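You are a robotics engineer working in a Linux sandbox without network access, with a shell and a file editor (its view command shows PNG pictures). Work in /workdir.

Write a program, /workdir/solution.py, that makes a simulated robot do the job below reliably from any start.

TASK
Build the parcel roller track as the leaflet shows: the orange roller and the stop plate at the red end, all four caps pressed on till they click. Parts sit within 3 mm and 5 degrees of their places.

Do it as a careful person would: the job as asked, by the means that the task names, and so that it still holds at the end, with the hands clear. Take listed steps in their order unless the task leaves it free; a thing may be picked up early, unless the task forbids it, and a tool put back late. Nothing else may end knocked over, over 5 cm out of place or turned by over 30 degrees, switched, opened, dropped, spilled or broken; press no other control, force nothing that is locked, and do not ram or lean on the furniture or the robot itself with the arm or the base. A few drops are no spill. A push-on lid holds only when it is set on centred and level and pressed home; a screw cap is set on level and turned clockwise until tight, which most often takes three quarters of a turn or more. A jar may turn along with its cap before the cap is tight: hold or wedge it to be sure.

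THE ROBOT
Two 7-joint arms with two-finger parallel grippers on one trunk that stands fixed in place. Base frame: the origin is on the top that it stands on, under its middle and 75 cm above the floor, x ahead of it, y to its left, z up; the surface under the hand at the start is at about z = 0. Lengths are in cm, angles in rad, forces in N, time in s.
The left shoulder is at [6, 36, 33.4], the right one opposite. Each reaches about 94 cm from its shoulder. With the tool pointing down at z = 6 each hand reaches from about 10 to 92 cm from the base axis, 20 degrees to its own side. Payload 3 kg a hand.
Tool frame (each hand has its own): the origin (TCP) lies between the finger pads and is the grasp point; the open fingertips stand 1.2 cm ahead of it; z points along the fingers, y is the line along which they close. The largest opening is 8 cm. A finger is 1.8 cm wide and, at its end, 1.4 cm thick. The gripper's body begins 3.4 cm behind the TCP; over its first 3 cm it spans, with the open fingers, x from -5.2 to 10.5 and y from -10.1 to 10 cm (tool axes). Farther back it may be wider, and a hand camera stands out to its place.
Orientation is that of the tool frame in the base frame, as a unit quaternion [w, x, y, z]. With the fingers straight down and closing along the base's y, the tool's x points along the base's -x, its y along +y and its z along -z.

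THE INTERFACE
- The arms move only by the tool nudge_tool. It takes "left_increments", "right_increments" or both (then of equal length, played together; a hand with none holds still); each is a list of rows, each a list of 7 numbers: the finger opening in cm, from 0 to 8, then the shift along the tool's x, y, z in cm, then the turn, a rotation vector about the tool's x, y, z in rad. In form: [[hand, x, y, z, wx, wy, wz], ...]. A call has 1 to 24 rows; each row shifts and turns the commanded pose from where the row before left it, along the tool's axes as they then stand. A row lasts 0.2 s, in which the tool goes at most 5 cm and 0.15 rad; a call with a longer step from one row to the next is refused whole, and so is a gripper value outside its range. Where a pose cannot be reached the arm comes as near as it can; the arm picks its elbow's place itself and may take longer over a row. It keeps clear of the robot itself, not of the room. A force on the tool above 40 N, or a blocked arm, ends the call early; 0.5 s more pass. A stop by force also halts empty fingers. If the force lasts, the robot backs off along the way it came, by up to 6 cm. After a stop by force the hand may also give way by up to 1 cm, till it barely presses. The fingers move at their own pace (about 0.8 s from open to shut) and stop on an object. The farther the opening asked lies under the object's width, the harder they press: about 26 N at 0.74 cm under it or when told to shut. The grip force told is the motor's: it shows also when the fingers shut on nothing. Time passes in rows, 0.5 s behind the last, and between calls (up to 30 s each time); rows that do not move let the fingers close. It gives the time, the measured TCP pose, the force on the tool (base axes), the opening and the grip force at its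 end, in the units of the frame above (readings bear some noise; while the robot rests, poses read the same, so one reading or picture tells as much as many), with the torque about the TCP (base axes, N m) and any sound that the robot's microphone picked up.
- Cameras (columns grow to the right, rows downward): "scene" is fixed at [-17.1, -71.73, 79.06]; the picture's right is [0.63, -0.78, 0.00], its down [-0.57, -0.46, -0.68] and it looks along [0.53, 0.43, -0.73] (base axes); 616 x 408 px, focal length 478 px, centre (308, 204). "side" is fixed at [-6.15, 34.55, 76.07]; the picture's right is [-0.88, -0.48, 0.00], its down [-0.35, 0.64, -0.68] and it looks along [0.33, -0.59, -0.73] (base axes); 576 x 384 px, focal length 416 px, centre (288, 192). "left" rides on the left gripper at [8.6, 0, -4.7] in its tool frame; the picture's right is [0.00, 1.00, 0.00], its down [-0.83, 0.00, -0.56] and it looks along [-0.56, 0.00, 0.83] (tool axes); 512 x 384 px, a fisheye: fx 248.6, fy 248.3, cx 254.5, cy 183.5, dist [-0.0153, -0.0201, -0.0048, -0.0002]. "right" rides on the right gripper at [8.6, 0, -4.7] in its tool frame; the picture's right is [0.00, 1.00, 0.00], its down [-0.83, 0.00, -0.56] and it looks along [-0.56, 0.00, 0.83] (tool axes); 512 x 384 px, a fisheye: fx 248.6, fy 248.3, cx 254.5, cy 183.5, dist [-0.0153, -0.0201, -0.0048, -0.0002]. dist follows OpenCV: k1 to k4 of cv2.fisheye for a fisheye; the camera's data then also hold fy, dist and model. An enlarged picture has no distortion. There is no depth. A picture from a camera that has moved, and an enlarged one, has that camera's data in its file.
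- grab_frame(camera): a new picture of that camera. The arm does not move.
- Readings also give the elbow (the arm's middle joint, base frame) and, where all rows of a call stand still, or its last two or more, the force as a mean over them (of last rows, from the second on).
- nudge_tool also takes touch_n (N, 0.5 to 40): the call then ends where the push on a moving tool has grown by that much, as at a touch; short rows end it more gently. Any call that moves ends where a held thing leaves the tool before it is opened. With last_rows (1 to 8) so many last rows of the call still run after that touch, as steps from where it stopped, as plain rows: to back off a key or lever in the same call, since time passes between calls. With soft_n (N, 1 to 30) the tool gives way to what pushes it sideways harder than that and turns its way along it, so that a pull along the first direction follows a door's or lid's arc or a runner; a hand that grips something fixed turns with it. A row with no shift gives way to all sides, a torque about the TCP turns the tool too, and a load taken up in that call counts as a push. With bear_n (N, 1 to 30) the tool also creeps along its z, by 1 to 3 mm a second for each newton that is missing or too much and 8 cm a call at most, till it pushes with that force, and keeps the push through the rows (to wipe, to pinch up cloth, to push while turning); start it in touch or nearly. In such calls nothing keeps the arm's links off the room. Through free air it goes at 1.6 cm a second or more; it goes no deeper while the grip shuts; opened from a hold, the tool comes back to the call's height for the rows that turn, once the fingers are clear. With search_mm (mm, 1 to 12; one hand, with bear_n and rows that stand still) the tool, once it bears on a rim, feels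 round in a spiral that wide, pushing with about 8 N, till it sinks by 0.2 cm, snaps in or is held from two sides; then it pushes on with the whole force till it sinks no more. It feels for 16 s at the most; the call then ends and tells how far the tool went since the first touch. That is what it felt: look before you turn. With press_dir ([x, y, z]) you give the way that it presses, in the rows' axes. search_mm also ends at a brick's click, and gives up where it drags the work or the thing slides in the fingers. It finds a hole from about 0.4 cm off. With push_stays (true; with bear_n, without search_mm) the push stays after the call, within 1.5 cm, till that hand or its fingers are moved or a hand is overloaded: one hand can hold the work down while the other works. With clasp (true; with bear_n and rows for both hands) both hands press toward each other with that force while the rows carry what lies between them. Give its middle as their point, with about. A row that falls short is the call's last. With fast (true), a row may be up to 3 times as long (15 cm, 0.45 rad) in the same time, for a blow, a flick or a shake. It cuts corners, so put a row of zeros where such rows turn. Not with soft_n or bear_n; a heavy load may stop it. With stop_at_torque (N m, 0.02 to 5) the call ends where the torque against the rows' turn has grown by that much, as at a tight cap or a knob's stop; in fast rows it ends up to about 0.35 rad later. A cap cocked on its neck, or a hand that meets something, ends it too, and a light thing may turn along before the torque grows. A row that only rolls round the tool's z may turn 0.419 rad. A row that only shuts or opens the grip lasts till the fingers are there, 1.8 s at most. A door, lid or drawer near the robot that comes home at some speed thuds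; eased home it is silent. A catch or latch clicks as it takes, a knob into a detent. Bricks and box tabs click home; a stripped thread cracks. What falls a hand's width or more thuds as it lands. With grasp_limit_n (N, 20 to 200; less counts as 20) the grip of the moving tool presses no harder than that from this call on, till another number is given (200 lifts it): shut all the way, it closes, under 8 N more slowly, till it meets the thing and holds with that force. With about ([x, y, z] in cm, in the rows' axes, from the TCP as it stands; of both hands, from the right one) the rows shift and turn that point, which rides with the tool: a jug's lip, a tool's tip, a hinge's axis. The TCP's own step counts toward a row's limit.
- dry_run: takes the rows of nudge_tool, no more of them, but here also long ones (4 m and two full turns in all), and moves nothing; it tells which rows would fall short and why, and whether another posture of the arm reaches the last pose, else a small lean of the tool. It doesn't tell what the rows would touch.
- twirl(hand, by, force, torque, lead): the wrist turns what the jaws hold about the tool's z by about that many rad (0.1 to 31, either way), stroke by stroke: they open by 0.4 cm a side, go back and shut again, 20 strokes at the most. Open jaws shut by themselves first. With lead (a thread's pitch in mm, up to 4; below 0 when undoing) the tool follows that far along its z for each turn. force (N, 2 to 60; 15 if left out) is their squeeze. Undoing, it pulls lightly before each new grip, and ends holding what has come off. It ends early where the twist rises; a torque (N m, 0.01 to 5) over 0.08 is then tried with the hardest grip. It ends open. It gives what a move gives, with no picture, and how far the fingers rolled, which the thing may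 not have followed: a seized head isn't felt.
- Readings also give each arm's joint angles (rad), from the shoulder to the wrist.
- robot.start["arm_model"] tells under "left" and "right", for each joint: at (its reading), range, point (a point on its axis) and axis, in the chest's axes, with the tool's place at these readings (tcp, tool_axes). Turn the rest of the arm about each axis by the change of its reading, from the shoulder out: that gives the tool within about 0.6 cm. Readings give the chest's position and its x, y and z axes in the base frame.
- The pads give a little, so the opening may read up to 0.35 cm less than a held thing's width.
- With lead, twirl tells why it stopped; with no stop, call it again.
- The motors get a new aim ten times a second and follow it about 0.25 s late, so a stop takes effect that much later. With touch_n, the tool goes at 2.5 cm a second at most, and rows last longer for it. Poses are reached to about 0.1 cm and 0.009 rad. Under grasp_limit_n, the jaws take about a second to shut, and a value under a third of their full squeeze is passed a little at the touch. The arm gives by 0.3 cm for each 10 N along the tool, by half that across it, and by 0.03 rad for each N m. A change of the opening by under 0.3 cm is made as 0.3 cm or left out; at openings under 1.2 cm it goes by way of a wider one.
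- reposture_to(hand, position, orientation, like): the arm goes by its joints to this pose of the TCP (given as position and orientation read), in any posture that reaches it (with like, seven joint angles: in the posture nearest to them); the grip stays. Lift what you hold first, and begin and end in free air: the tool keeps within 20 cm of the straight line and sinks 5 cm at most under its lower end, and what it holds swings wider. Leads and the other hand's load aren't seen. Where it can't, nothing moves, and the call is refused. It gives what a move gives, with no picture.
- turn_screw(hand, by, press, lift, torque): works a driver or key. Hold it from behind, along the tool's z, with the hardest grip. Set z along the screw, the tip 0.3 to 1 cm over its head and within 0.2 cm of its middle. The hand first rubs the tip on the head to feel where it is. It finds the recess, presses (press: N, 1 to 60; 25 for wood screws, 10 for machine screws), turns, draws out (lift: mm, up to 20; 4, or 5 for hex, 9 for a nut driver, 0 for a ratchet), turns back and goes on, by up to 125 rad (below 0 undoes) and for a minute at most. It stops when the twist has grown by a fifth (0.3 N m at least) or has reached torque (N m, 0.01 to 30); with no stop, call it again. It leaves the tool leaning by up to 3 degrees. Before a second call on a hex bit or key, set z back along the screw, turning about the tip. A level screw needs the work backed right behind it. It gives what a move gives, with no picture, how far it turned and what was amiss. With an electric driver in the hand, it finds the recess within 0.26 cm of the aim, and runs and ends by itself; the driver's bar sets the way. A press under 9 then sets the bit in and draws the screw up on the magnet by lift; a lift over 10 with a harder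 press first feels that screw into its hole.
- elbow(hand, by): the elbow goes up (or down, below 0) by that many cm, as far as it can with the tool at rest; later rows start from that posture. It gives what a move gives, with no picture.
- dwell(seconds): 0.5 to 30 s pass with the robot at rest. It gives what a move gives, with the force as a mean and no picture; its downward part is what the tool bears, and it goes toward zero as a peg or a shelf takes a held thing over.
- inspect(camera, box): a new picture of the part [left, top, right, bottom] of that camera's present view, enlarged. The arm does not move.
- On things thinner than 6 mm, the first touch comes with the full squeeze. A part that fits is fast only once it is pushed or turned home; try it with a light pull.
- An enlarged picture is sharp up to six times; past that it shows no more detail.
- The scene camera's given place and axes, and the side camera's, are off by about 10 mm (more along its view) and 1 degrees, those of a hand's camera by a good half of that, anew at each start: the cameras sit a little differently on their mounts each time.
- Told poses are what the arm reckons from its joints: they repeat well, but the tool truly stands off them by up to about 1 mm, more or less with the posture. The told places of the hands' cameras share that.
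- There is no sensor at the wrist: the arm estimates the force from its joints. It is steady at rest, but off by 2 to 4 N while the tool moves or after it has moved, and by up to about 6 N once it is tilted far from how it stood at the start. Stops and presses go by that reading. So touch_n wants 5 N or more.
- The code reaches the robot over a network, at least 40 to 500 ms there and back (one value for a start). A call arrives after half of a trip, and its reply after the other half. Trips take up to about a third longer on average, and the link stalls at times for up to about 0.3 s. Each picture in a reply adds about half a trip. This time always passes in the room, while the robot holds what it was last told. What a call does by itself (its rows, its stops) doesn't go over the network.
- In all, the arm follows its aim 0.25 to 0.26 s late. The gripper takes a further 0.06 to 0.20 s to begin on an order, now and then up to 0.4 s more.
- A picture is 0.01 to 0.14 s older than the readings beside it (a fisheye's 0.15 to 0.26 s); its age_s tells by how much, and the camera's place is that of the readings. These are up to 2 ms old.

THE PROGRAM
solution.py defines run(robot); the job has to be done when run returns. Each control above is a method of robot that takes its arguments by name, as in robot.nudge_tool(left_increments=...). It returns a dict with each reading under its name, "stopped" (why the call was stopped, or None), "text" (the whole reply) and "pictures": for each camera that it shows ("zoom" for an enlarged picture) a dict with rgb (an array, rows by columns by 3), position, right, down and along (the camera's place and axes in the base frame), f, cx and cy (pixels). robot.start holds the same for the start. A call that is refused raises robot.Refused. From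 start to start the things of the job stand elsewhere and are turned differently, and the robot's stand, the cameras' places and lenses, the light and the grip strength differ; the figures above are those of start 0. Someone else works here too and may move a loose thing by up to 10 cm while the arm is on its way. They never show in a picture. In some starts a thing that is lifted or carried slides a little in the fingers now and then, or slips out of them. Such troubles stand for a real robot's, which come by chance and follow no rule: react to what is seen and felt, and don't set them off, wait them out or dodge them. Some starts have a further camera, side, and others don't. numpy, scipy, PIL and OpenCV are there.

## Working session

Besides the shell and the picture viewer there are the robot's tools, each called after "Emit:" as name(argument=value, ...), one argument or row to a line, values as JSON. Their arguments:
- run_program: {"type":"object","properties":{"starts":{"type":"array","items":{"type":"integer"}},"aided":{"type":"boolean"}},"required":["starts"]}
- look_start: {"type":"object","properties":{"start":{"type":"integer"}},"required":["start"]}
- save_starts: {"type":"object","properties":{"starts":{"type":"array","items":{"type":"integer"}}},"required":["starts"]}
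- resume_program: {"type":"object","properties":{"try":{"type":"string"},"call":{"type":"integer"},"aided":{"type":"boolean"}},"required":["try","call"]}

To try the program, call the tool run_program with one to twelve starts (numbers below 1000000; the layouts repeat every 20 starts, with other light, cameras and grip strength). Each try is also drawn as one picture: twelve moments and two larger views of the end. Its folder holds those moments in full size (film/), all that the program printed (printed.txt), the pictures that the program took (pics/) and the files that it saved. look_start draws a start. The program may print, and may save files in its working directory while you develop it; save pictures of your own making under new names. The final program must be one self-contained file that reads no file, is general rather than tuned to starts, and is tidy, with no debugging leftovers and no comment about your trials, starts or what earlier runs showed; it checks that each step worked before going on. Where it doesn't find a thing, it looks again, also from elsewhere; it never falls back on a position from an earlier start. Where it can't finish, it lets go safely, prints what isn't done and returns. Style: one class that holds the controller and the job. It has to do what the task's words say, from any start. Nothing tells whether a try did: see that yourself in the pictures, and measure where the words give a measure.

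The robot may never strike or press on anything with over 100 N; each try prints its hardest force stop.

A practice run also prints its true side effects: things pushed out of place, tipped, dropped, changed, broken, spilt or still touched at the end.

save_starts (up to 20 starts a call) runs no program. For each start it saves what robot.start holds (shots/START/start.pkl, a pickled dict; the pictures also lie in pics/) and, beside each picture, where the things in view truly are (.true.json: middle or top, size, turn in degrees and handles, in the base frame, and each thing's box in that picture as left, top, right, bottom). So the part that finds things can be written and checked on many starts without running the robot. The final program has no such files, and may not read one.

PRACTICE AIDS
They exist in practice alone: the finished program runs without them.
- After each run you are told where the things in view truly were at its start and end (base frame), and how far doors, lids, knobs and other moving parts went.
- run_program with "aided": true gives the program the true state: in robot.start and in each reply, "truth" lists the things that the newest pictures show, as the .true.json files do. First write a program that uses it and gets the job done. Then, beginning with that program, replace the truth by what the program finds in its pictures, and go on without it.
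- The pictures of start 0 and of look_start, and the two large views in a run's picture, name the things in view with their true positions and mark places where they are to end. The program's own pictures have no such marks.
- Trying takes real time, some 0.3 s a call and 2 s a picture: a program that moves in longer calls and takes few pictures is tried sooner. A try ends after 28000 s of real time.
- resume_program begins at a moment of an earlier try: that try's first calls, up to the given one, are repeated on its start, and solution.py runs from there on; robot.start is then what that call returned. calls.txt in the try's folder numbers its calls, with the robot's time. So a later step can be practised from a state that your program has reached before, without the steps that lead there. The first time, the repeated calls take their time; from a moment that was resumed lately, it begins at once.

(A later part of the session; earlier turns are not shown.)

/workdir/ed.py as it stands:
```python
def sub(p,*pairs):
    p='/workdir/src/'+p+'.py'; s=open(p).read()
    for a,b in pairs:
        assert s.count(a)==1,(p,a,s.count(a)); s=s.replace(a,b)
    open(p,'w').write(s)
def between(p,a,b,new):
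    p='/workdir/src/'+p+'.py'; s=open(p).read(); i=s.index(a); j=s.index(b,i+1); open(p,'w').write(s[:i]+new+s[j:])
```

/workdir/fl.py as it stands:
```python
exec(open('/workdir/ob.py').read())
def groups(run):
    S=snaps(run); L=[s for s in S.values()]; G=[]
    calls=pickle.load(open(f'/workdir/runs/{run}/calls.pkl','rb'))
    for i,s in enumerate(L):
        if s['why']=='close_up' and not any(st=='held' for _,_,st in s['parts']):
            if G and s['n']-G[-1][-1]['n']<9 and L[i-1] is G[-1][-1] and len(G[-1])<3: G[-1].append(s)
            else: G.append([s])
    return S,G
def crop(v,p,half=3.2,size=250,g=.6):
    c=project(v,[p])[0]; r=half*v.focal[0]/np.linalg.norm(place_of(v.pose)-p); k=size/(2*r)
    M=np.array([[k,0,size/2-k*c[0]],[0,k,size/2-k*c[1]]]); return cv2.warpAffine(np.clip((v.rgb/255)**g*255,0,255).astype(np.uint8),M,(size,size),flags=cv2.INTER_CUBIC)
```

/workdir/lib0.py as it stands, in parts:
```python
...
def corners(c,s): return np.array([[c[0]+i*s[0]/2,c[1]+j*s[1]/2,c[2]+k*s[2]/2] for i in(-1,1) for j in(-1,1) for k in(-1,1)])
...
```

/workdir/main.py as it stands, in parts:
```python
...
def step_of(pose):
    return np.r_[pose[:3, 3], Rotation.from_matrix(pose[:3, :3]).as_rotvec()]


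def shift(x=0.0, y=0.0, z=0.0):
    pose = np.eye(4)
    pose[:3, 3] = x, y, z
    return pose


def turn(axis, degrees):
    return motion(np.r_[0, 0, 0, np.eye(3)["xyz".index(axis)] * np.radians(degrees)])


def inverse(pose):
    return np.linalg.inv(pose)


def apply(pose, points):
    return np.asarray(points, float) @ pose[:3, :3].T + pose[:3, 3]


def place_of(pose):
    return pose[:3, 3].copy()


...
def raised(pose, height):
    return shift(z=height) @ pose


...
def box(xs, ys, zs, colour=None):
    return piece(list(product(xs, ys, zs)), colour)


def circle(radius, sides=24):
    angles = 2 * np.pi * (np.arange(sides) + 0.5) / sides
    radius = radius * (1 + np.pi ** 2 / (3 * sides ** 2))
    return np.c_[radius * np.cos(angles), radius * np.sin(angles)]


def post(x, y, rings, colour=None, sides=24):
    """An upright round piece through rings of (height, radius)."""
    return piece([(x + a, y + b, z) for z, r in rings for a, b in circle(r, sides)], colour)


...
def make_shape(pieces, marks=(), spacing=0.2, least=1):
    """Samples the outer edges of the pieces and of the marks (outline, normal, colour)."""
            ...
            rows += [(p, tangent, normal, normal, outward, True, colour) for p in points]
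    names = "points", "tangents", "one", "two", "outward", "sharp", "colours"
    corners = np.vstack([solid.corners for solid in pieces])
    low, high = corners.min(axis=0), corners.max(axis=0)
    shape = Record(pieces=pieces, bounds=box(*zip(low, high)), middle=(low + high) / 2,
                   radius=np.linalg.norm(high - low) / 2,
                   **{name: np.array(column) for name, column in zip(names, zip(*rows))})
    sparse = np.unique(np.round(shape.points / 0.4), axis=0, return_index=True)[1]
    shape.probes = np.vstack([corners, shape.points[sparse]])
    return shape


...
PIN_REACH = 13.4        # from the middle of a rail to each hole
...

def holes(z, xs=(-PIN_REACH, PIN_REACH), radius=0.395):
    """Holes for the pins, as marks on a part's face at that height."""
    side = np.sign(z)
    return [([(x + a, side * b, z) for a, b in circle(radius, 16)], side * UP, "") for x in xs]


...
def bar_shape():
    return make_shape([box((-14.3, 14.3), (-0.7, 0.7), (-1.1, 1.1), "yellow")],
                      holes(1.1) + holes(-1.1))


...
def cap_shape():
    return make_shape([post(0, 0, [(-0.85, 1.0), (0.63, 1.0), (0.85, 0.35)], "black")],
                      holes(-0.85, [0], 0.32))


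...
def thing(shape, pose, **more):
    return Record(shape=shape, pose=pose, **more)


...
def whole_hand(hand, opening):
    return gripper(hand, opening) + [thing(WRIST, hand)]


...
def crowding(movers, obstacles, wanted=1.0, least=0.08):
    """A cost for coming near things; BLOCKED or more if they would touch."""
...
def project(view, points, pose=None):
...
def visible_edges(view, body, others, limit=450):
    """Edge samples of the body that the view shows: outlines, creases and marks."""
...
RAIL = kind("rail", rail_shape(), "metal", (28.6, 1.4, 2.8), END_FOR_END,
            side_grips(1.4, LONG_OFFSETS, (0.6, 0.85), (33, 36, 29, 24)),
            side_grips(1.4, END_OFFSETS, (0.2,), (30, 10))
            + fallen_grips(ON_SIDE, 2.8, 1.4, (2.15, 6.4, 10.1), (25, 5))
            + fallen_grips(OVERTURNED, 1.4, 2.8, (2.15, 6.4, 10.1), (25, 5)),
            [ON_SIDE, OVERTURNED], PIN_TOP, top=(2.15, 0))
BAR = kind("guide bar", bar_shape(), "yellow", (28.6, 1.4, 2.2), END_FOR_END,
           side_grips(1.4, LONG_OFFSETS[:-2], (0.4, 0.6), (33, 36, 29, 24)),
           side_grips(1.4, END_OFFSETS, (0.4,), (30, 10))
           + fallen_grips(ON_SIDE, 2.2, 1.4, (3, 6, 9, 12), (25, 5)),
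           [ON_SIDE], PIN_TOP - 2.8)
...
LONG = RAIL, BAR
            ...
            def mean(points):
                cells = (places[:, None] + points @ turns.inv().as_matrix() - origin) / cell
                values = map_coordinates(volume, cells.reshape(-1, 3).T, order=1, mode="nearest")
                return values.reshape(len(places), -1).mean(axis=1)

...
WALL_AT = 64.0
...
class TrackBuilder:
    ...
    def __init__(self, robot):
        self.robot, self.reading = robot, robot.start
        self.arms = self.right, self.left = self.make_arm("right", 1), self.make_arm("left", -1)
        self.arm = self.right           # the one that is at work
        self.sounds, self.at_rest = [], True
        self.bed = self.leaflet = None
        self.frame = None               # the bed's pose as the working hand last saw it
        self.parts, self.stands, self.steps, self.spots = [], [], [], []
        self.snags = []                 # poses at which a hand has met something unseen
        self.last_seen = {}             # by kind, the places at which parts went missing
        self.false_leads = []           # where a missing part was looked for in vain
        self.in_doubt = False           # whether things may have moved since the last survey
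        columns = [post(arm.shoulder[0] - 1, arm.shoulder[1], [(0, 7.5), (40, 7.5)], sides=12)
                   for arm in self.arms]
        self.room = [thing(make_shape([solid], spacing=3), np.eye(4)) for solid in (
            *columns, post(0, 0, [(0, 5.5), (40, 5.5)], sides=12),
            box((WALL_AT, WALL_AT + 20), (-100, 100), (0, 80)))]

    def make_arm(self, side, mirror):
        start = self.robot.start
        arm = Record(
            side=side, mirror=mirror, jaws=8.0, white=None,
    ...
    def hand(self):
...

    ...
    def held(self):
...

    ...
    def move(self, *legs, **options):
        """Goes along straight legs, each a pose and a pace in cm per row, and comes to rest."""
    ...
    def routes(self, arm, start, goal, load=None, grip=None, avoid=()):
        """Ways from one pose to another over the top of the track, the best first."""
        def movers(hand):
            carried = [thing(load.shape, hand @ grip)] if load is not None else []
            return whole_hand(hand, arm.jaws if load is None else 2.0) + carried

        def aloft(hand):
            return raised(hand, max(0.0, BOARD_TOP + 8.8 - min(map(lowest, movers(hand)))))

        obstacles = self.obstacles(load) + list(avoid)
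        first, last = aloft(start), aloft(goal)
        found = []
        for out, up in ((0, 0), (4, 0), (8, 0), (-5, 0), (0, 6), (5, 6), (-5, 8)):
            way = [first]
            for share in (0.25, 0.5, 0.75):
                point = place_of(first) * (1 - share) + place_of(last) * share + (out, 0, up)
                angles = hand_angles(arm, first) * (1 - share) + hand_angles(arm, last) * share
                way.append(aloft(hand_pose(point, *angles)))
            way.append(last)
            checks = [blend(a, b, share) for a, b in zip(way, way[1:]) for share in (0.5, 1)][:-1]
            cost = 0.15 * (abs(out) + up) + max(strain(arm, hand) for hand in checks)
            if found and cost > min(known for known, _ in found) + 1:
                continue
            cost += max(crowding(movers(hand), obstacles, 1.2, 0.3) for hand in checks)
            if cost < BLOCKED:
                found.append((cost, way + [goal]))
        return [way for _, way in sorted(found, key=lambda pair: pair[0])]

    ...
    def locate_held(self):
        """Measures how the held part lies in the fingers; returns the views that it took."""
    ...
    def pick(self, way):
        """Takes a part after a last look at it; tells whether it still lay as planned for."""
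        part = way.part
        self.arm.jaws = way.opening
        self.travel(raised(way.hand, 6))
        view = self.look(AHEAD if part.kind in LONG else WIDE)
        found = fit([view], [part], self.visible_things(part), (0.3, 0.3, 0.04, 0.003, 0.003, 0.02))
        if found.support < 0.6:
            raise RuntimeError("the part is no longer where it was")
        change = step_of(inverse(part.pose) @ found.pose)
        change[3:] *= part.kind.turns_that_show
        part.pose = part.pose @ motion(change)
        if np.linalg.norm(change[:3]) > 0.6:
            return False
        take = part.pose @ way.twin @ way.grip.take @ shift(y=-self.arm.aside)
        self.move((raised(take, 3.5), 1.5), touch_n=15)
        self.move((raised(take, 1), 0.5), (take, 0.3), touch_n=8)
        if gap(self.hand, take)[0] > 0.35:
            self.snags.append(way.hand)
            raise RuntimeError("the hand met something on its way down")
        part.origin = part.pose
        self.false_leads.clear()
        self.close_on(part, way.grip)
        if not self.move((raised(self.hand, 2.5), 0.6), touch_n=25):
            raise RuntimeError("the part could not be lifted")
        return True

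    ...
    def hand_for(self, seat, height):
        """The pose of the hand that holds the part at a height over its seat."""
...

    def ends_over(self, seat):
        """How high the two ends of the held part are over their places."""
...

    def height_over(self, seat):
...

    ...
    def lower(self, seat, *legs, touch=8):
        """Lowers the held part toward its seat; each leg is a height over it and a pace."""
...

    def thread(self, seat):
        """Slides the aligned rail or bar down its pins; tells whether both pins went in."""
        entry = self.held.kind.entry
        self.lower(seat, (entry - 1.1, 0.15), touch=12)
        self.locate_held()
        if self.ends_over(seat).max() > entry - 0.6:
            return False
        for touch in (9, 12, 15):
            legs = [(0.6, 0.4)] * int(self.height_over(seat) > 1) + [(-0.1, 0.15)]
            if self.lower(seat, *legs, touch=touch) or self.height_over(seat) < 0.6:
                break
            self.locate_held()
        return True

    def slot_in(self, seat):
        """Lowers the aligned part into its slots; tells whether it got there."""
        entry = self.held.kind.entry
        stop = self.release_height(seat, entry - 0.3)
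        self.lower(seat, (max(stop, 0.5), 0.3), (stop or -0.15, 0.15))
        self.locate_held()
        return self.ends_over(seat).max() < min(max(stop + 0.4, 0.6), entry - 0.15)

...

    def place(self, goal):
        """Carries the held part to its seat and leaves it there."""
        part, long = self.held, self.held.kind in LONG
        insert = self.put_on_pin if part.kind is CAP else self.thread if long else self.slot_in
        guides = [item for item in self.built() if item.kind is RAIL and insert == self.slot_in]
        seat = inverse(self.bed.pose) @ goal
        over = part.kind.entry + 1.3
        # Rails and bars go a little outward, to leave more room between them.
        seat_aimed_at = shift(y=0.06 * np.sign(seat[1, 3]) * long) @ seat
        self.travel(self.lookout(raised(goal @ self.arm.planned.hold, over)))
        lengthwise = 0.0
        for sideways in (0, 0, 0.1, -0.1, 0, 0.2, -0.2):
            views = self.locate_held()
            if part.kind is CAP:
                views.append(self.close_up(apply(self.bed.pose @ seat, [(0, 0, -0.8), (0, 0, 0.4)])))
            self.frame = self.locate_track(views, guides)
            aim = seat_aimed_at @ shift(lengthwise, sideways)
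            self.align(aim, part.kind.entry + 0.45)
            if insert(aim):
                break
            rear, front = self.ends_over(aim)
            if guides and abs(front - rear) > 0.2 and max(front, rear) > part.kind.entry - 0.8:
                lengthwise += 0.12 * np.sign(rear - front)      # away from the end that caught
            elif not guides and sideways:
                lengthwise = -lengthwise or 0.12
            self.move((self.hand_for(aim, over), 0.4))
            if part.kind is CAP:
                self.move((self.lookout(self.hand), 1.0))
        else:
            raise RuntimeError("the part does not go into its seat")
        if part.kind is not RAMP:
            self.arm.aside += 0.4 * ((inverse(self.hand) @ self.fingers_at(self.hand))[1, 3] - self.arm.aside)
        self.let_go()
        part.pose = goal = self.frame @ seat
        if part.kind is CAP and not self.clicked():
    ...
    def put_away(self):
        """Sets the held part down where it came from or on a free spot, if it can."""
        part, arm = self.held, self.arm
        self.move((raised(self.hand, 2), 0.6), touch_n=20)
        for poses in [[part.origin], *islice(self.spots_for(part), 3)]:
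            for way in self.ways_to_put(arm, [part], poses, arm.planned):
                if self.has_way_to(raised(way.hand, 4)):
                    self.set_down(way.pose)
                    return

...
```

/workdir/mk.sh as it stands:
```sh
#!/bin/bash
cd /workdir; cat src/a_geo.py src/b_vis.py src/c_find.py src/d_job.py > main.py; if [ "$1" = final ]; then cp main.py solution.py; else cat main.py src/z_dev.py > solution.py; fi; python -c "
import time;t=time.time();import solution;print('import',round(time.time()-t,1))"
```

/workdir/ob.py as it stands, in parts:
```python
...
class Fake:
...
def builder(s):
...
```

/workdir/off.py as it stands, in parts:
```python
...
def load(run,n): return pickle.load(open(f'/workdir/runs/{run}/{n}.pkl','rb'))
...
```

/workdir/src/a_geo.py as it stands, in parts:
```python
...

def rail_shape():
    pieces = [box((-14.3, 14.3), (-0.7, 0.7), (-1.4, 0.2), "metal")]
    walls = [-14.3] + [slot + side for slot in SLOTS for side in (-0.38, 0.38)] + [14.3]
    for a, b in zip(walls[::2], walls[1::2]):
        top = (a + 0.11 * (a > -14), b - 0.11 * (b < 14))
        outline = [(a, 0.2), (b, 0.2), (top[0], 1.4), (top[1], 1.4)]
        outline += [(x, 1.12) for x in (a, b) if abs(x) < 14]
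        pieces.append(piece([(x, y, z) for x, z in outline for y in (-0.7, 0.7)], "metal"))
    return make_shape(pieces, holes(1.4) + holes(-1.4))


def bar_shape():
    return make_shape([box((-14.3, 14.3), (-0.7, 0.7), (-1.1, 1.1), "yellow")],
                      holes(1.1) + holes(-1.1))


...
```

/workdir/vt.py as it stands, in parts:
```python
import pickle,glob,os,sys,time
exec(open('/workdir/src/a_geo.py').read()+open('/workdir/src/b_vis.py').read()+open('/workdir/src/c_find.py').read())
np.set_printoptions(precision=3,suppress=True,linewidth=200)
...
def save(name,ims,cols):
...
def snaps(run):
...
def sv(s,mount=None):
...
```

```bash
cd /workdir && grep -c '^thread False' runs/02[6-9]*/log.txt runs/030*/log.txt | grep -v ':0'; grep -h '^thread' runs/02[6-9]*/log.txt runs/030*/log.txt | wc -l; grep -m1 '^set_up' runs/030_start18/log.txt | tr ';' '\n' | grep bar; python - <<'P'
from ed import *
sub('a_geo',("    shape.probes = np.vstack([corners, shape.points[sparse]])\n",
"    shape.probes = np.vstack([corners, shape.points[sparse], *(solid.corners.mean(axis=0) for solid in pieces)])\n"))
sub('d_job',('''            box((WALL_AT, WALL_AT + 20), (-100, 100), (0, 80)))]
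''','''            box((WALL_AT, WALL_AT + 20), (-100, 100), (0, 80)))]
        # The robot keeps its hands clear of its own arms, but not what they carry.
        self.bases = [thing(make_shape([post(*arm.shoulder[:2], [(0, 10.5), (40, 10.5)])], spacing=9), np.eye(4))
                      for arm in self.arms]
'''),
('''        def movers(hand):
            carried = [thing(load.shape, hand @ grip)] if load is not None else []
            return whole_hand(hand, arm.jaws if load is None else 2.0) + carried
''','''        def carried(hand):
            return [thing(load.shape, hand @ grip)] if load is not None else []

        def movers(hand):
            return whole_hand(hand, arm.jaws if load is None else 2.0) + carried(hand)
'''),
('''            cost += max(crowding(movers(hand), obstacles, 1.2, 0.3) for hand in checks)
''','''            cost += max(crowding(movers(hand), obstacles, 1.2, 0.3) for hand in checks)
            cost += 2 * max(crowding(carried(hand), self.bases, 2.5, -1.0) for hand in checks)
'''),
('''        self.lower(seat, (entry - 1.1, 0.15), touch=12)
        self.locate_held()
        if self.ends_over(seat).max() > entry - 0.6:
            return False
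''','''        self.lower(seat, (entry - 0.75, 0.15), touch=12)
        self.locate_held()
        if self.ends_over(seat).max() > entry - 0.3:
            return False
        seat = shift(y=0.06 * np.sign(seat[1, 3])) @ seat       # leaves more room between the rows
'''),
('''        # Rails and bars go a little outward, to leave more room between them.
        seat_aimed_at = shift(y=0.06 * np.sign(seat[1, 3]) * long) @ seat
''',''),
('aim = seat_aimed_at @ shift','aim = seat @ shift'),
('''            self.move((self.hand_for(aim, over), 0.4))
''','''            self.draw_out(aim, over)
'''),
('''    def place(self, goal):''','''    def draw_out(self, seat, height):
        """Lifts the held part off its seat, its low end first so that it does not jam."""
        legs = [(self.hand_for(seat, level), 0.3) for level in (self.ends_over(seat).max(), height)]
        if self.held.kind not in LONG:
            self.move(*legs)
        elif not self.move(*legs, touch_n=12):
            raise RuntimeError("the part has jammed on a pin")

    def place(self, goal):'''),
('''        self.move((raised(self.hand, 2), 0.6), touch_n=20)
        for poses in [[part.origin]''','''        if not self.move((raised(self.hand, 2), 0.6), touch_n=14):
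            return
        for poses in [[part.origin]'''),
('if not self.move((raised(self.hand, 2.5), 0.6), touch_n=25):','if not self.move((raised(self.hand, 2.5), 0.6), touch_n=17):'))
P
python - <<'P'
import pickle,glob,numpy as np
# force change during pick lifts, and first-stage thread readings
import re
D=[]
for f in sorted(glob.glob('/workdir/runs/02[6-9]*/calls.pkl')+glob.glob('/workdir/runs/030*/calls.pkl')):
    C=pickle.load(open(f,'rb'))
    for i,(n,k,o) in enumerate(C):
        if n=='nudge_tool' and k.get('touch_n')==25 and isinstance(o,dict):
            s='right' if 'right_increments' in k else 'left'; p=C[i-1][2]
            D.append((np.linalg.norm(np.subtract(o[s+'_contact_force'],p[s+'_contact_force'])),f[14:26],i,o[s+'_opening']))
D.sort(reverse=True); print(len(D),[(round(d[0],1),)+d[1:] for d in D[:8]])
P
```

```text
runs/027_start4/log.txt:5
runs/027_start7/log.txt:2
runs/027_start8/log.txt:1
runs/027_start9/log.txt:2
runs/028_start13/log.txt:1
runs/030_start16/log.txt:1
runs/030_start17/log.txt:1
runs/030_start18/log.txt:2
82
 guide bar[32.35 7.55 1.68] y6.0 t0.0
 guide bar[32.40 7.54 1.68] y6.0 t0.0
335 [(np.float64(16.7), '030_start17/', 486, 2.67), (np.float64(10.7), '026_start2/c', 333, 4.14), (np.float64(10.1), '027_start8/c', 305, 4.16), (np.float64(9.8), '026_start2/c', 365, 0.6), (np.float64(9.3), '027_start9/c', 98, 1.39), (np.float64(8.0), '027_start9/c', 303, 4.17), (np.float64(8.0), '027_start9/c', 333, 0.6), (np.float64(7.7), '028_start12/', 353, 1.4)]
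```

```bash
cd /workdir && for r in 027_start4 027_start7 027_start8 027_start9 028_start13 030_start16 030_start17; do echo == $r; grep -E '^(locate_held .*(rail|guide bar)|locate_track|thread)' runs/$r/log.txt | awk '{a[NR]=$0} END{for(i=1;i<=NR;i++) if(a[i]~/^thread False/){print a[i-2]; print a[i-1]; print a[i]; if(a[i+1]!~/x/ && a[i+4]!~/False/) print "  next: " a[i+2] " | " a[i+3]}}' | sed -E 's/locate_held [0-9./ -]+(rail|guide bar)/\1/; s/locate_track [0-9.]+\/[0-9-]+ [0-9.]+\/[0-9-]+/bed/; s/ \([0-9.]+s\)//; s/slid\[[^]]*\]//' | paste - - - | cut -c1-260; done 2>&1 | head -34
```

```text
== 027_start4
bed 0.84/224 [23.61 -23.88 1.36] y-90.4 t0.2 	guide bar[17.74 -23.80 8.63] y89.5 t0.6 [0.0 -1.2 -0.4] T[17.8, -23.7, 8.6] y-90.0 t0 	thread False h[3.20 3.52] 
bed 0.96/203 [23.57 -23.92 1.40] y-90.5 t0.2 	guide bar[17.70 -23.96 8.42] y89.5 t0.5 [0.0 -2.0 -0.3] T[17.7, -23.9, 8.4] y-90.0 t0 	thread False h[2.95 3.28] 
bed 0.85/169 [23.57 -23.92 1.41] y-90.5 t0.2 	guide bar[17.60 -23.93 8.53] y89.5 t0.4 [0.0 -2.6 -0.4] T[17.6, -23.9, 8.5] y-90.0 t1 	thread False h[3.08 3.34] 
bed 0.93/85 [23.59 -23.91 1.40] y-90.7 t0.2 	guide bar[17.78 -23.68 8.61] y89.6 t0.4 [0.0 -2.9 -0.3] T[17.8, -23.6, 8.6] y-90.0 t0 	thread False h[3.17 3.45] 
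  next: bed 0.95/202 [23.56 -23.92 1.41] y-90.5 t0.2  | guide bar[17.69 -23.96 7.62] y89.5 t0.0 [0.0 -2.9 -0.4] T[17.7, -23.9, 7.6] y-90.0 t1 	bed 0.82/218 [23.62 -23.90 1.44] y-90.5 t0.2 	guide bar[29.53 -23.94 8.49] y89.8 t0.2 [0.0 -0.5 -0.2] T[29.5, -23.9, 
thread False h[3.10 3.21] 	  next: bed 1.00/59 [23.61 -23.88 1.43] y-90.3 t0.2  | guide bar[29.46 -23.89 7.57] y89.6 t0.2 [0.0 -1.1 -0.4] T[29.5, -23.9, 7.6] y-90.0 t0 	
== 027_start7
bed 0.83/221 [23.72 -24.07 1.34] y-90.1 t0.2 	guide bar[29.62 -24.11 8.46] y89.9 t0.6 [-0.0 -1.1 -0.0] T[29.6, -23.9, 8.4] y-90.0 t1 	thread False h[3.10 3.37] 
bed 1.00/55 [23.68 -24.07 1.40] y-90.0 t0.2 	guide bar[29.61 -24.15 8.43] y89.9 t0.7 [0.0 -1.5 0.0] T[29.6, -23.9, 8.4] y-90.0 t1 	thread False h[3.00 3.31] 
  next: bed 1.00/55 [23.71 -24.05 1.40] y-89.9 t0.2  | guide bar[29.53 -24.15 7.58] y90.1 t0.4 [-0.0 -1.7 -0.2] T[29.5, -23.9, 7.6] y-90.0 t0 		
== 027_start8
bed 0.88/262 [23.50 -23.97 1.28] y-90.3 t0.3 	guide bar[17.58 -23.85 8.55] y89.6 t0.4 [0.0 -0.9 -0.1] T[17.7, -23.7, 8.6] y90.0 t0 	thread False h[3.20 3.47] 
  next: bed 0.99/224 [23.44 -23.99 1.31] y-90.4 t0.3  | guide bar[17.57 -24.02 7.51] y89.8 t0.5 [0.0 -0.9 -0.0] T[17.7, -23.9, 7.6] y90.0 t0 		
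== 027_start9
bed 0.89/268 [23.69 -23.96 1.34] y-90.1 t0.2 	guide bar[17.83 -23.96 8.50] y89.8 t0.3 [0.0 -0.6 0.0] T[17.8, -23.9, 8.5] y90.0 t0 	thread False h[3.17 3.33] 
  next: bed 1.00/87 [23.69 -23.97 1.38] y-90.3 t0.2  | guide bar[17.82 -23.98 7.64] y89.9 t0.1 [0.0 -0.8 0.1] T[17.8, -23.9, 7.6] y90.0 t0 	bed 0.82/214 [23.67 -23.97 1.36] y-90.0 t0.1 	guide bar[29.55 -23.95 8.42] y90.1 t0.4 [-0.0 -0.2 -0.1] T[29.5, -23.9, 8.
thread False h[3.10 3.26] 	  next: bed 0.88/58 [23.67 -23.95 1.41] y-89.8 t0.2  | guide bar[29.54 -23.95 7.57] y90.0 t0.3 [0.0 -0.2 -0.1] T[29.5, -23.9, 7.5] y-90.0 t1 	
== 028_start13
bed 0.84/234 [23.59 -24.10 1.36] y-89.9 t0.2 	guide bar[29.46 -24.15 8.41] y90.0 t0.4 [0.0 -0.7 0.0] T[29.5, -23.9, 8.4] y-90.0 t0 	thread False h[3.07 3.28] 
  next: bed 1.00/57 [23.55 -24.14 1.38] y-89.9 t0.2  | guide bar[29.43 -24.17 7.49] y89.9 t0.2 [0.0 -1.3 -0.0] T[29.4, -23.9, 7.5] y-90.0 t0 		
== 030_start16
bed 0.88/241 [23.59 -23.83 1.26] y-89.9 t0.2 	guide bar[29.59 -23.85 8.47] y89.8 t1.1 [0.0 -0.6 -0.1] T[29.6, -23.9, 8.5] y90.0 t1 	thread False h[3.06 3.60] 
  next: bed 1.00/62 [23.61 -23.85 1.32] y-89.7 t0.3  | guide bar[29.47 -23.84 7.52] y90.2 t0.1 [0.0 -0.8 -0.2] T[29.5, -23.9, 7.5] y90.0 t0 		
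== 030_start17
bed 0.82/220 [23.55 -23.83 1.35] y-90.1 t0.2 	guide bar[29.50 -23.85 8.46] y89.8 t0.5 [0.0 -0.8 -0.3] T[29.5, -23.9, 8.5] y-90.0 t1 	thread False h[3.24 3.21] 
  next: bed 1.00/61 [23.56 -23.85 1.39] y-90.1 t0.2  | guide bar[29.45 -23.87 7.64] y89.9 t0.4 [0.0 -0.9 -0.5] T[29.5, -23.9, 7.6] y-90.0 t1 		
```

```bash
cd /workdir && cat > t25.py <<'P'
import re,glob,numpy as np,collections
R=collections.defaultdict(list)
for f in sorted(glob.glob('runs/02[6-9]*/log.txt')+glob.glob('runs/03*/log.txt')):
    L=open(f).read().split('\n'); hand=None
    for i,l in enumerate(L):
        m=re.match(r'  #\d+ \d+s ([RL])\[(\S+) (\S+) (\S+)\]\[(\S+) (\S+) ',l)
        if m: hand=m
        m=re.match(r'locate_held.* ([a-z ]+)\[(\S+) (\S+) (\S+)\] y(\S+) t.* T\[(\S+), (\S+), (\S+)\] y(\S+)',l)
        if m and L[i+1].startswith('locate_track'):
            b=re.search(r'\[(\S+) (\S+) (\S+)\] y(\S+)',L[i+1]); bed=np.array([float(b[k]) for k in (1,2,3)])-(23.6,-24,1.4)
            if np.abs(bed).max()>.4: continue
            e=np.array([float(m[k]) for k in (2,3,4)])-[float(m[k]) for k in (6,7,8)]
            yaw=(float(m[5])-float(b[4])+45)%90-45
            key=(m[1].split()[-1],hand[1],int(round(float(hand[5])/45)*45),'near' if float(m[2])<21 else 'far' if float(m[2])>26 else '')
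            R[key].append(np.r_[e-bed,bed,float(b[4])+90,yaw])
for k,v in sorted(R.items()):
    v=np.array(v)
    if len(v)>3: print(k,len(v),'part-bed',v.mean(0)[:3].round(2),'sd',v.std(0)[:3].round(2),'| bed',v.mean(0)[3:7].round(2),'sd',v.std(0)[3:7].round(2))
P
python t25.py; python - <<'P'
import json,glob
t=json.load(open(sorted(glob.glob('/workdir/shots/0/pics/*scene.true.json'))[0]))
T=t['things'] if isinstance(t,dict) else t
for x in T:
    if 'bar' in x['name'] or 'rail' in x['name']: print({k:v for k,v in x.items() if k!='box'})
P
```

```text
('bar', 'R', 90, 'far') 23 part-bed [-0.   -0.11  0.04] sd [0.05 0.06 0.04] | bed [-0.02  0.01 -0.04  0.01] sd [0.1  0.1  0.04 0.21]
('bar', 'R', 90, 'near') 27 part-bed [-0.06 -0.1   0.07] sd [0.03 0.06 0.05] | bed [-0.    0.01 -0.07 -0.19] sd [0.08 0.09 0.05 0.26]
('cap', 'R', -45, 'far') 14 part-bed [ 0.04 -0.03  0.07] sd [0.06 0.04 0.05] | bed [-0.02  0.03 -0.04 -0.01] sd [0.07 0.09 0.04 0.18]
('cap', 'R', 0, 'near') 15 part-bed [-0.02 -0.03  0.03] sd [0.07 0.04 0.04] | bed [ 0.    0.02 -0.02  0.04] sd [0.1  0.08 0.03 0.23]
('cap', 'R', 90, 'far') 10 part-bed [-0.02  0.05  0.03] sd [0.05 0.05 0.03] | bed [-0.02  0.01  0.    0.02] sd [0.11 0.09 0.03 0.2 ]
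('cap', 'R', 90, 'near') 15 part-bed [-0.02  0.05  0.05] sd [0.06 0.04 0.04] | bed [-0.02 -0.03 -0.03 -0.08] sd [0.09 0.1  0.03 0.2 ]
('plate', 'R', 0, '') 26 part-bed [-0.02  0.03 -0.  ] sd [0.05 0.03 0.06] | bed [ 0.02  0.05 -0.    0.08] sd [0.07 0.1  0.04 0.16]
('rail', 'R', 90, 'far') 20 part-bed [0.04 0.01 0.14] sd [0.04 0.04 0.05] | bed [-0.07  0.02 -0.04 -0.06] sd [0.1  0.1  0.03 0.26]
('rail', 'R', 90, 'near') 24 part-bed [-0.04  0.03  0.13] sd [0.03 0.04 0.04] | bed [-0.01  0.   -0.08 -0.04] sd [0.07 0.08 0.04 0.24]
('ramp', 'R', 0, '') 18 part-bed [-0.02  0.03  0.  ] sd [0.07 0.04 0.04] | bed [ 0.01 -0.    0.05 -0.02] sd [0.12 0.11 0.02 0.23]
('roller', 'R', 0, '') 100 part-bed [-0.01  0.03 -0.01] sd [0.05 0.05 0.06] | bed [ 0.01  0.    0.01 -0.05] sd [0.09 0.09 0.03 0.24]
{'name': 'slotted rail', 'centre': [29.8, -4.0, 2.0], 'size': [28.6, 1.4, 2.8], 'yaw': 0.0, 'tilt': 0, 'foot_top_z': [0.6, 3.4]}
{'name': 'yellow guide bar', 'centre': [29.8, 6.4, 1.7], 'size': [28.6, 1.4, 2.2], 'yaw': 0.0, 'tilt': 0, 'foot_top_z': [0.6, 2.8]}
{'name': 'slotted rail', 'centre': [29.8, 1.2, 2.0], 'size': [28.6, 1.4, 2.8], 'yaw': 0.0, 'tilt': 0, 'foot_top_z': [0.6, 3.4]}
{'name': 'yellow guide bar', 'centre': [29.8, 11.6, 1.7], 'size': [28.6, 1.4, 2.2], 'yaw': 0.0, 'tilt': 0, 'foot_top_z': [0.6, 2.8]}
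```

```bash
cd /workdir && cat > t26.py <<'P'
exec(open('/workdir/fl.py').read())
ims=[]
for run in ('027_start4','027_start7','027_start9'):
    S=snaps(run); N=sorted(S)
    i=[i for i,n in enumerate(N) if S[n]['why']=='locate_held' and any(k=='guide bar' and st=='held' for k,p,st in S[n]['parts'])][0]
    j=[j for j in range(i+1,len(N)) if S[N[j]]['why']=='locate_held'][0]
    pose=S[N[i]]['hand']@S[N[j]]['grip']; v=sv(S[N[i+1]]); print(v.rgb.shape,v.focal,S[N[i+1]]['box'])
    end=min(apply(pose,[(-13.2,0,1.1),(13.2,0,1.1)]),key=lambda p:p[1])
    im=crop(v,end,1.3,330,.8); c=project(v,[end])[0]; r=1.3*v.focal[0]/np.linalg.norm(place_of(v.pose)-end); k=330/(2*r)
    ims.append(im.copy())
    for u in visible_edges(v,[thing(BAR.shape,pose)],[],5000).pixels: cv2.circle(im,tuple(int(round(x)) for x in (u-c)*k+165),1,(255,0,255),-1)
    ims.append(im)
save('a',ims[::2]+ims[1::2],3)
P
python t26.py
```

```text
(512, 512, 3) [608.7 608.7] [146, 0, 298, 8]
(512, 512, 3) [398.6 398.6] [95, 0, 295, 8]
(512, 512, 3) [548.2 548.2] [135, 0, 300, 8]
```

View /workdir/v/a.png

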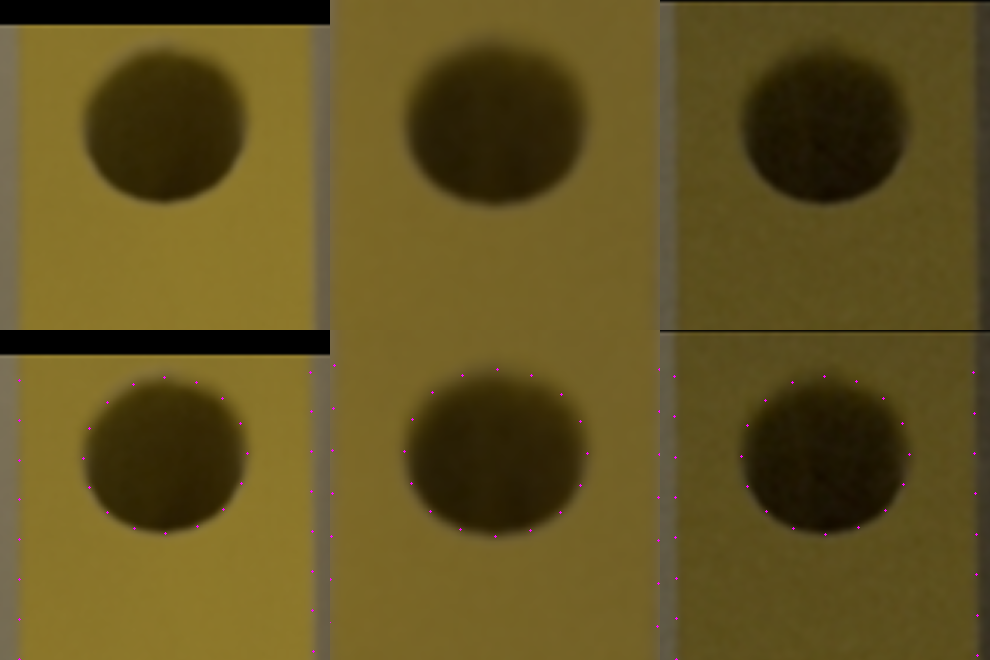

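```bash
cd /workdir && cat > t27.py <<'P'
exec(open('/workdir/ob.py').read())
RUNS_=['026_start2','026_start3','027_start4','027_start6','027_start7','027_start8','027_start9','027_start10','030_start15','030_start16','030_start17']
def cases(kindname):
    for run in RUNS_:
        S=snaps(run); N=sorted(S); k=0
        for i,n in enumerate(N[:-5]):
            s=S[n]
            if s['why']!='locate_held' or not any(a==kindname and st=='held' for a,p,st in s['parts']) or s['side']!='right' or abs(s['hand'][2,3]-10.9)>0.7 or s['hand'][1,3]>-19: continue
            k+=1
            if k>2: break
            yield run,s,[sv(s)]+[sv(S[m]) for m in N[i+1:i+3]],S[N[i+1]]['truth'],S[N[i+3]]['bed']
def test(C,K,shape):
    E=[]; K.shape=shape
    for run,s,V,T,bed in C:
        b=builder(s); part=[p for p in b.parts if p.state=='held'][0]; A=b.arm; A.held=part; A.grip=s['grip']
        h=inverse(A.grip); pitch=Rotation.from_matrix((h@turn('y',180))[:3,:3]).as_euler('ZYX',degrees=True)[1]
        part.pose=s['hand']@A.grip; A.planned=Record(hold=h,take=h,pitch=pitch,width=s['opening'],span=s['opening'])
        class B(TrackBuilder):
            hand=s['hand']; opening=s['opening']
        b.__class__=B; it=iter(V); b.look=lambda *a:next(it); b.close_up=lambda *a:next(it); b.locate_held()
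        t=min([t for t in T if ('bar' if K is BAR else 'rail') in t[0]],key=lambda t:np.linalg.norm(t[1]-place_of(part.pose)))
        E.append(np.r_[place_of(part.pose)-t[1]-(place_of(bed)-(23.6,-24,1.4)),np.degrees(step_of(h@A.grip)[4])])
    return np.mean(E,0).round(3),np.std(E,0).round(3)
if __name__=='__main__':
    C=list(cases('guide bar')); print(len(C))
    for w,r in eval(sys.argv[1]):
        print(w,r,*test(C,BAR,make_shape([box((-14.3,14.3),(-w,w),(-1.1,1.1),'yellow')],holes(1.1,radius=r)+holes(-1.1,radius=r))),flush=True)
P
(python t27.py '[(.7,.395),(.69,.395),(.68,.395)]' > o1.txt & python t27.py '[(.7,.38),(.69,.38),(.695,.385)]' > o2.txt; wait); cat o1.txt o2.txt
```

```text
22
0.7 0.395 [-0.021 -0.104  0.007 -0.219] [0.078 0.064 0.041 0.317]
0.69 0.395 [-0.021  0.005  0.12  -0.348] [0.078 0.064 0.041 0.324]
0.68 0.395 [-0.021  0.111  0.231 -0.476] [0.078 0.074 0.043 0.35 ]
22
0.7 0.38 [-0.021 -0.035  0.014 -0.042] [0.078 0.061 0.04  0.314]
0.69 0.38 [-0.021  0.07   0.126 -0.181] [0.078 0.068 0.042 0.326]
0.695 0.385 [-0.021 -0.003  0.068 -0.174] [0.078 0.062 0.04  0.318]
```

```bash
cd /workdir && cat > t28.py <<'P'
exec(open('t27.py').read().split("if __name__")[0])
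src=open('src/a_geo.py').read(); src=src[src.index('def rail_shape'):src.index('def bar_shape')]
C=list(cases('rail')); print(len(C))
for w,r in eval(sys.argv[1]):
    exec(src.replace('-0.7, 0.7','-%s, %s'%(w,w)).replace('holes(1.4) + holes(-1.4)','holes(1.4,radius=%s) + holes(-1.4,radius=%s)'%(r,r)))
    print(w,r,*test(C,RAIL,rail_shape()),flush=True)
P
(python t27.py '[(.7,.37),(.7,.36)]' > o1.txt & python t28.py '[(.7,.395),(.7,.375),(.71,.375)]' > o2.txt; wait); cat o1.txt o2.txt
```

```text
22
0.7 0.37 [-0.021  0.007  0.018  0.068] [0.078 0.063 0.04  0.313]
0.7 0.36 [-0.021  0.03   0.02   0.129] [0.078 0.075 0.041 0.333]
22
0.7 0.395 [-0.009  0.003  0.083 -0.265] [0.06  0.042 0.041 0.27 ]
0.7 0.375 [-0.009  0.003  0.089 -0.319] [0.06  0.042 0.039 0.259]
0.71 0.375 [-0.008  0.001  0.051 -0.104] [0.061 0.044 0.041 0.273]
```

```bash
cd /workdir && python - <<'P'
from ed import *
sub('a_geo',('def holes(z, xs=(-PIN_REACH, PIN_REACH), radius=0.395):','def holes(z, radius, xs=(-PIN_REACH, PIN_REACH)):'),
('holes(1.4) + holes(-1.4)','holes(1.4, 0.39) + holes(-1.4, 0.39)'),('holes(1.1) + holes(-1.1)','holes(1.1, 0.37) + holes(-1.1, 0.37)'),('holes(-0.85, [0], 0.32)','holes(-0.85, 0.32, [0])'))
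sub('d_job',('(entry - 0.75, 0.15), touch=12','(entry - 0.85, 0.15), touch=12'),('.max() > entry - 0.3:','.max() > entry - 0.5:'),
('''                break
            self.locate_held()
        return True
''','''                break
            self.locate_held()
        return self.height_over(seat) < entry - 0.6
'''))
P
grep -E '^(put_on_pin False|slot_in False|seated False|press_from_above)' runs/02[6-7]*/log.txt runs/029*/log.txt runs/030*/log.txt | sed 's/runs.//; s/.log.txt:/ /' | grep -v "029_start16 slot" | cut -c1-90 | awk '{printf "%s | ", $0} END{print ""}'
```

```text
026_start2 slot_in False h[-0.13 0.61]  | 026_start2 slot_in False h[-0.26 0.93]  | 026_start2 press_from_above h-0.04 []  | 026_start2 press_from_above h-0.05 ['snap']  | 026_start3 press_from_above h-0.06 ['snap']  | 027_start10 press_from_above h-0.06 ['snap']  | 027_start4 press_from_above h0.14 ['snap']  | 027_start6 press_from_above h-0.04 ['snap']  | 027_start7 press_from_above h0.01 ['snap']  | 027_start8 press_from_above h0.03 ['snap']  | 027_start8 press_from_above h0.11 ['snap']  | 027_start9 press_from_above h-0.01 ['snap']  | 030_start15 press_from_above h-0.00 []  | 030_start15 press_from_above h-0.03 ['snap']  | 030_start16 press_from_above h0.07 []  | 030_start16 press_from_above h0.12 ['snap']  | 030_start17 slot_in False h[0.97 0.97]  | 030_start17 slot_in False h[0.80 0.91]  | 030_start17 slot_in False h[0.94 0.92]  | 030_start17 slot_in False h[0.96 0.95]  | 030_start17 press_from_above h0.03 ['snap']  | 030_start18 press_from_above h0.06 []  | 030_start18 press_from_above h-0.00 ['snap']  | 
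```

```bash
cd /workdir && grep -B9 -m2 '^slot_in False' runs/030_start17/log.txt | sed -E 's/ J\[[^]]*\]//' | grep -v ' dry ' | cut -c1-190; grep -A14 -E '^slot_in False h\[0.96 0.95' runs/030_start17/log.txt | grep -E '^(locate_held|slot_in|seated|  #.*TOUCH)' | sed -E 's/ J\[[^]]*\]//'| cut -c1-190; echo; grep -B7 -m1 '^slot_in False' runs/026_start2/log.txt | sed -E 's/ J\[[^]]*\]//' | cut -c1-190
```

```text
  #260 362s R[21.61 -51.97 5.40][-0 35 -0] F[-2 1 -1] op2.39 
pick True   T[22.4, -52.0, 4.6] y-90.0 t90 
  #262 367s R[22.73 -32.46 7.67][-0 35 -0] F[-2 3 1] op2.39 
locate_held 0.88/83 0.90/94 0.87/150 orange roller[23.48 -32.35 6.87] y-0.4 t0.1 slid[-0.06 0.11 0.07][0.0 0.0 -0.3] T[23.5, -32.5, 6.9] y-90.0 t90 
locate_track 0.93/399 0.93/399 0.86/416 [23.68 -23.87 1.39] y-90.4 t0.2 
  #267 370s R[22.89 -32.66 6.67][-0 35 -0] F[-1 1 -1] op2.39 
  #268 371s R[22.84 -32.55 6.75][-0 35 -0] F[-1 0 -0] op2.39 
  #269 374s R[22.88 -32.54 5.05][-0 35 -0] F[-3 -0 -2] op2.39 stopped in row 8 (right hand): TOUCH
locate_held 0.97/92 0.77/67 0.89/165 orange roller[23.63 -32.45 4.27] y-0.4 t0.2 slid[-0.08 0.10 0.05][-0.0 0.1 -0.3] T[23.6, -32.5, 4.3] y-90.0 t90 
slot_in False h[0.97 0.97] 
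  #274 378s R[22.90 -32.48 7.50][-0 35 -0] F[-4 -1 1] op2.39 
locate_held 0.94/86 0.93/79 0.90/165 orange roller[23.63 -32.42 6.73] y-0.4 t0.6 slid[-0.11 0.07 0.08][0.0 0.2 -0.3] T[23.6, -32.5, 6.7] y-90.0 t90 
locate_track 0.94/392 0.96/408 0.92/452 [23.65 -23.92 1.41] y-90.4 t0.2 
  #279 381s R[22.85 -32.61 6.72][-0 35 -0] F[-2 -0 0] op2.39 
  #280 384s R[22.99 -32.67 4.92][-0 35 -0] F[1 1 -1] op2.39 stopped in row 9 (right hand): TOUCH
locate_held 0.89/75 0.90/80 0.85/152 orange roller[23.74 -32.58 4.18] y-0.4 t0.5 slid[-0.09 0.09 0.10][0.0 -0.4 -0.3] T[23.7, -32.7, 4.2] y-90.0 t90 
slot_in False h[0.80 0.91] 
slot_in False h[0.96 0.95] 
locate_held 0.98/94 0.82/81 0.91/172 orange roller[23.58 -32.63 6.78] y-0.3 t0.4 slid[-0.08 0.11 0.07][0.0 -0.4 -0.4] T[23.6, -32.7, 6.8] y-90.0 t90 
  #314 417s R[22.83 -32.69 4.07][0 36 -0] F[-2 -1 -1] op2.39 stopped in row 13 (right hand): TOUCH
locate_held 0.92/85 0.96/85 0.85/153 orange roller[23.58 -32.58 3.33] y0.1 t0.2 slid[-0.07 0.09 0.11][0.0 -0.7 -0.5] T[23.6, -32.7, 3.3] y-90.0 t90 
slot_in True h[-0.01 0.03] 
seated True 0.96/277 0.96/287 orange roller[23.62 -32.52 3.32] y-0.4 t0.2 T[23.6, -32.7, 3.3] y-90.0 t90 

pick True   T[22.4, -52.2, 4.6] y-90.0 t90 
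  #162 237s R[22.64 -32.57 7.67][-0 35 0] F[-1 -2 0] op2.37 
locate_held 0.89/100 0.91/102 0.89/195 orange roller[23.44 -32.60 6.79] y-0.7 t0.7 slid[-0.03 -0.02 -0.04][0.0 0.5 -0.5] T[23.5, -32.6, 6.8] y-91.0 t90 
locate_track 0.96/415 0.95/412 0.89/429 [23.49 -24.04 1.42] y-90.0 t0.3 
  #167 242s R[22.72 -32.63 6.81][0 35 -0] F[-0 -1 -0] op2.37 
  #168 245s R[22.74 -32.65 4.18][1 35 -0] F[1 2 4] op2.37 stopped in row 13 (right hand): TOUCH
locate_held 0.87/66 0.91/58 0.70/85 orange roller[23.55 -32.69 3.59] y-0.3 t4.1 slid[-0.01 -0.05 0.25][0.0 -3.8 -1.2] T[23.6, -32.6, 3.3] y-90.0 t90 
slot_in False h[-0.13 0.61] 
```

```bash
cd /workdir && python - <<'P'
from ed import *
sub('d_job',('''        self.lower(seat, (max(stop, 0.5), 0.3), (stop or -0.15, 0.15))
        self.locate_held()
''','''        legs = (max(stop, 0.5), 0.3), (stop or -0.15, 0.15)
        if not self.lower(seat, *legs) and max(stop + 0.2, 0.6) < self.height_over(seat) < 1.1:
            self.lower(seat, *legs, touch=14)       # it rests on the bevels of the slots
        self.locate_held()
'''))
P
./mk.sh
```

```text
import 0.7
```

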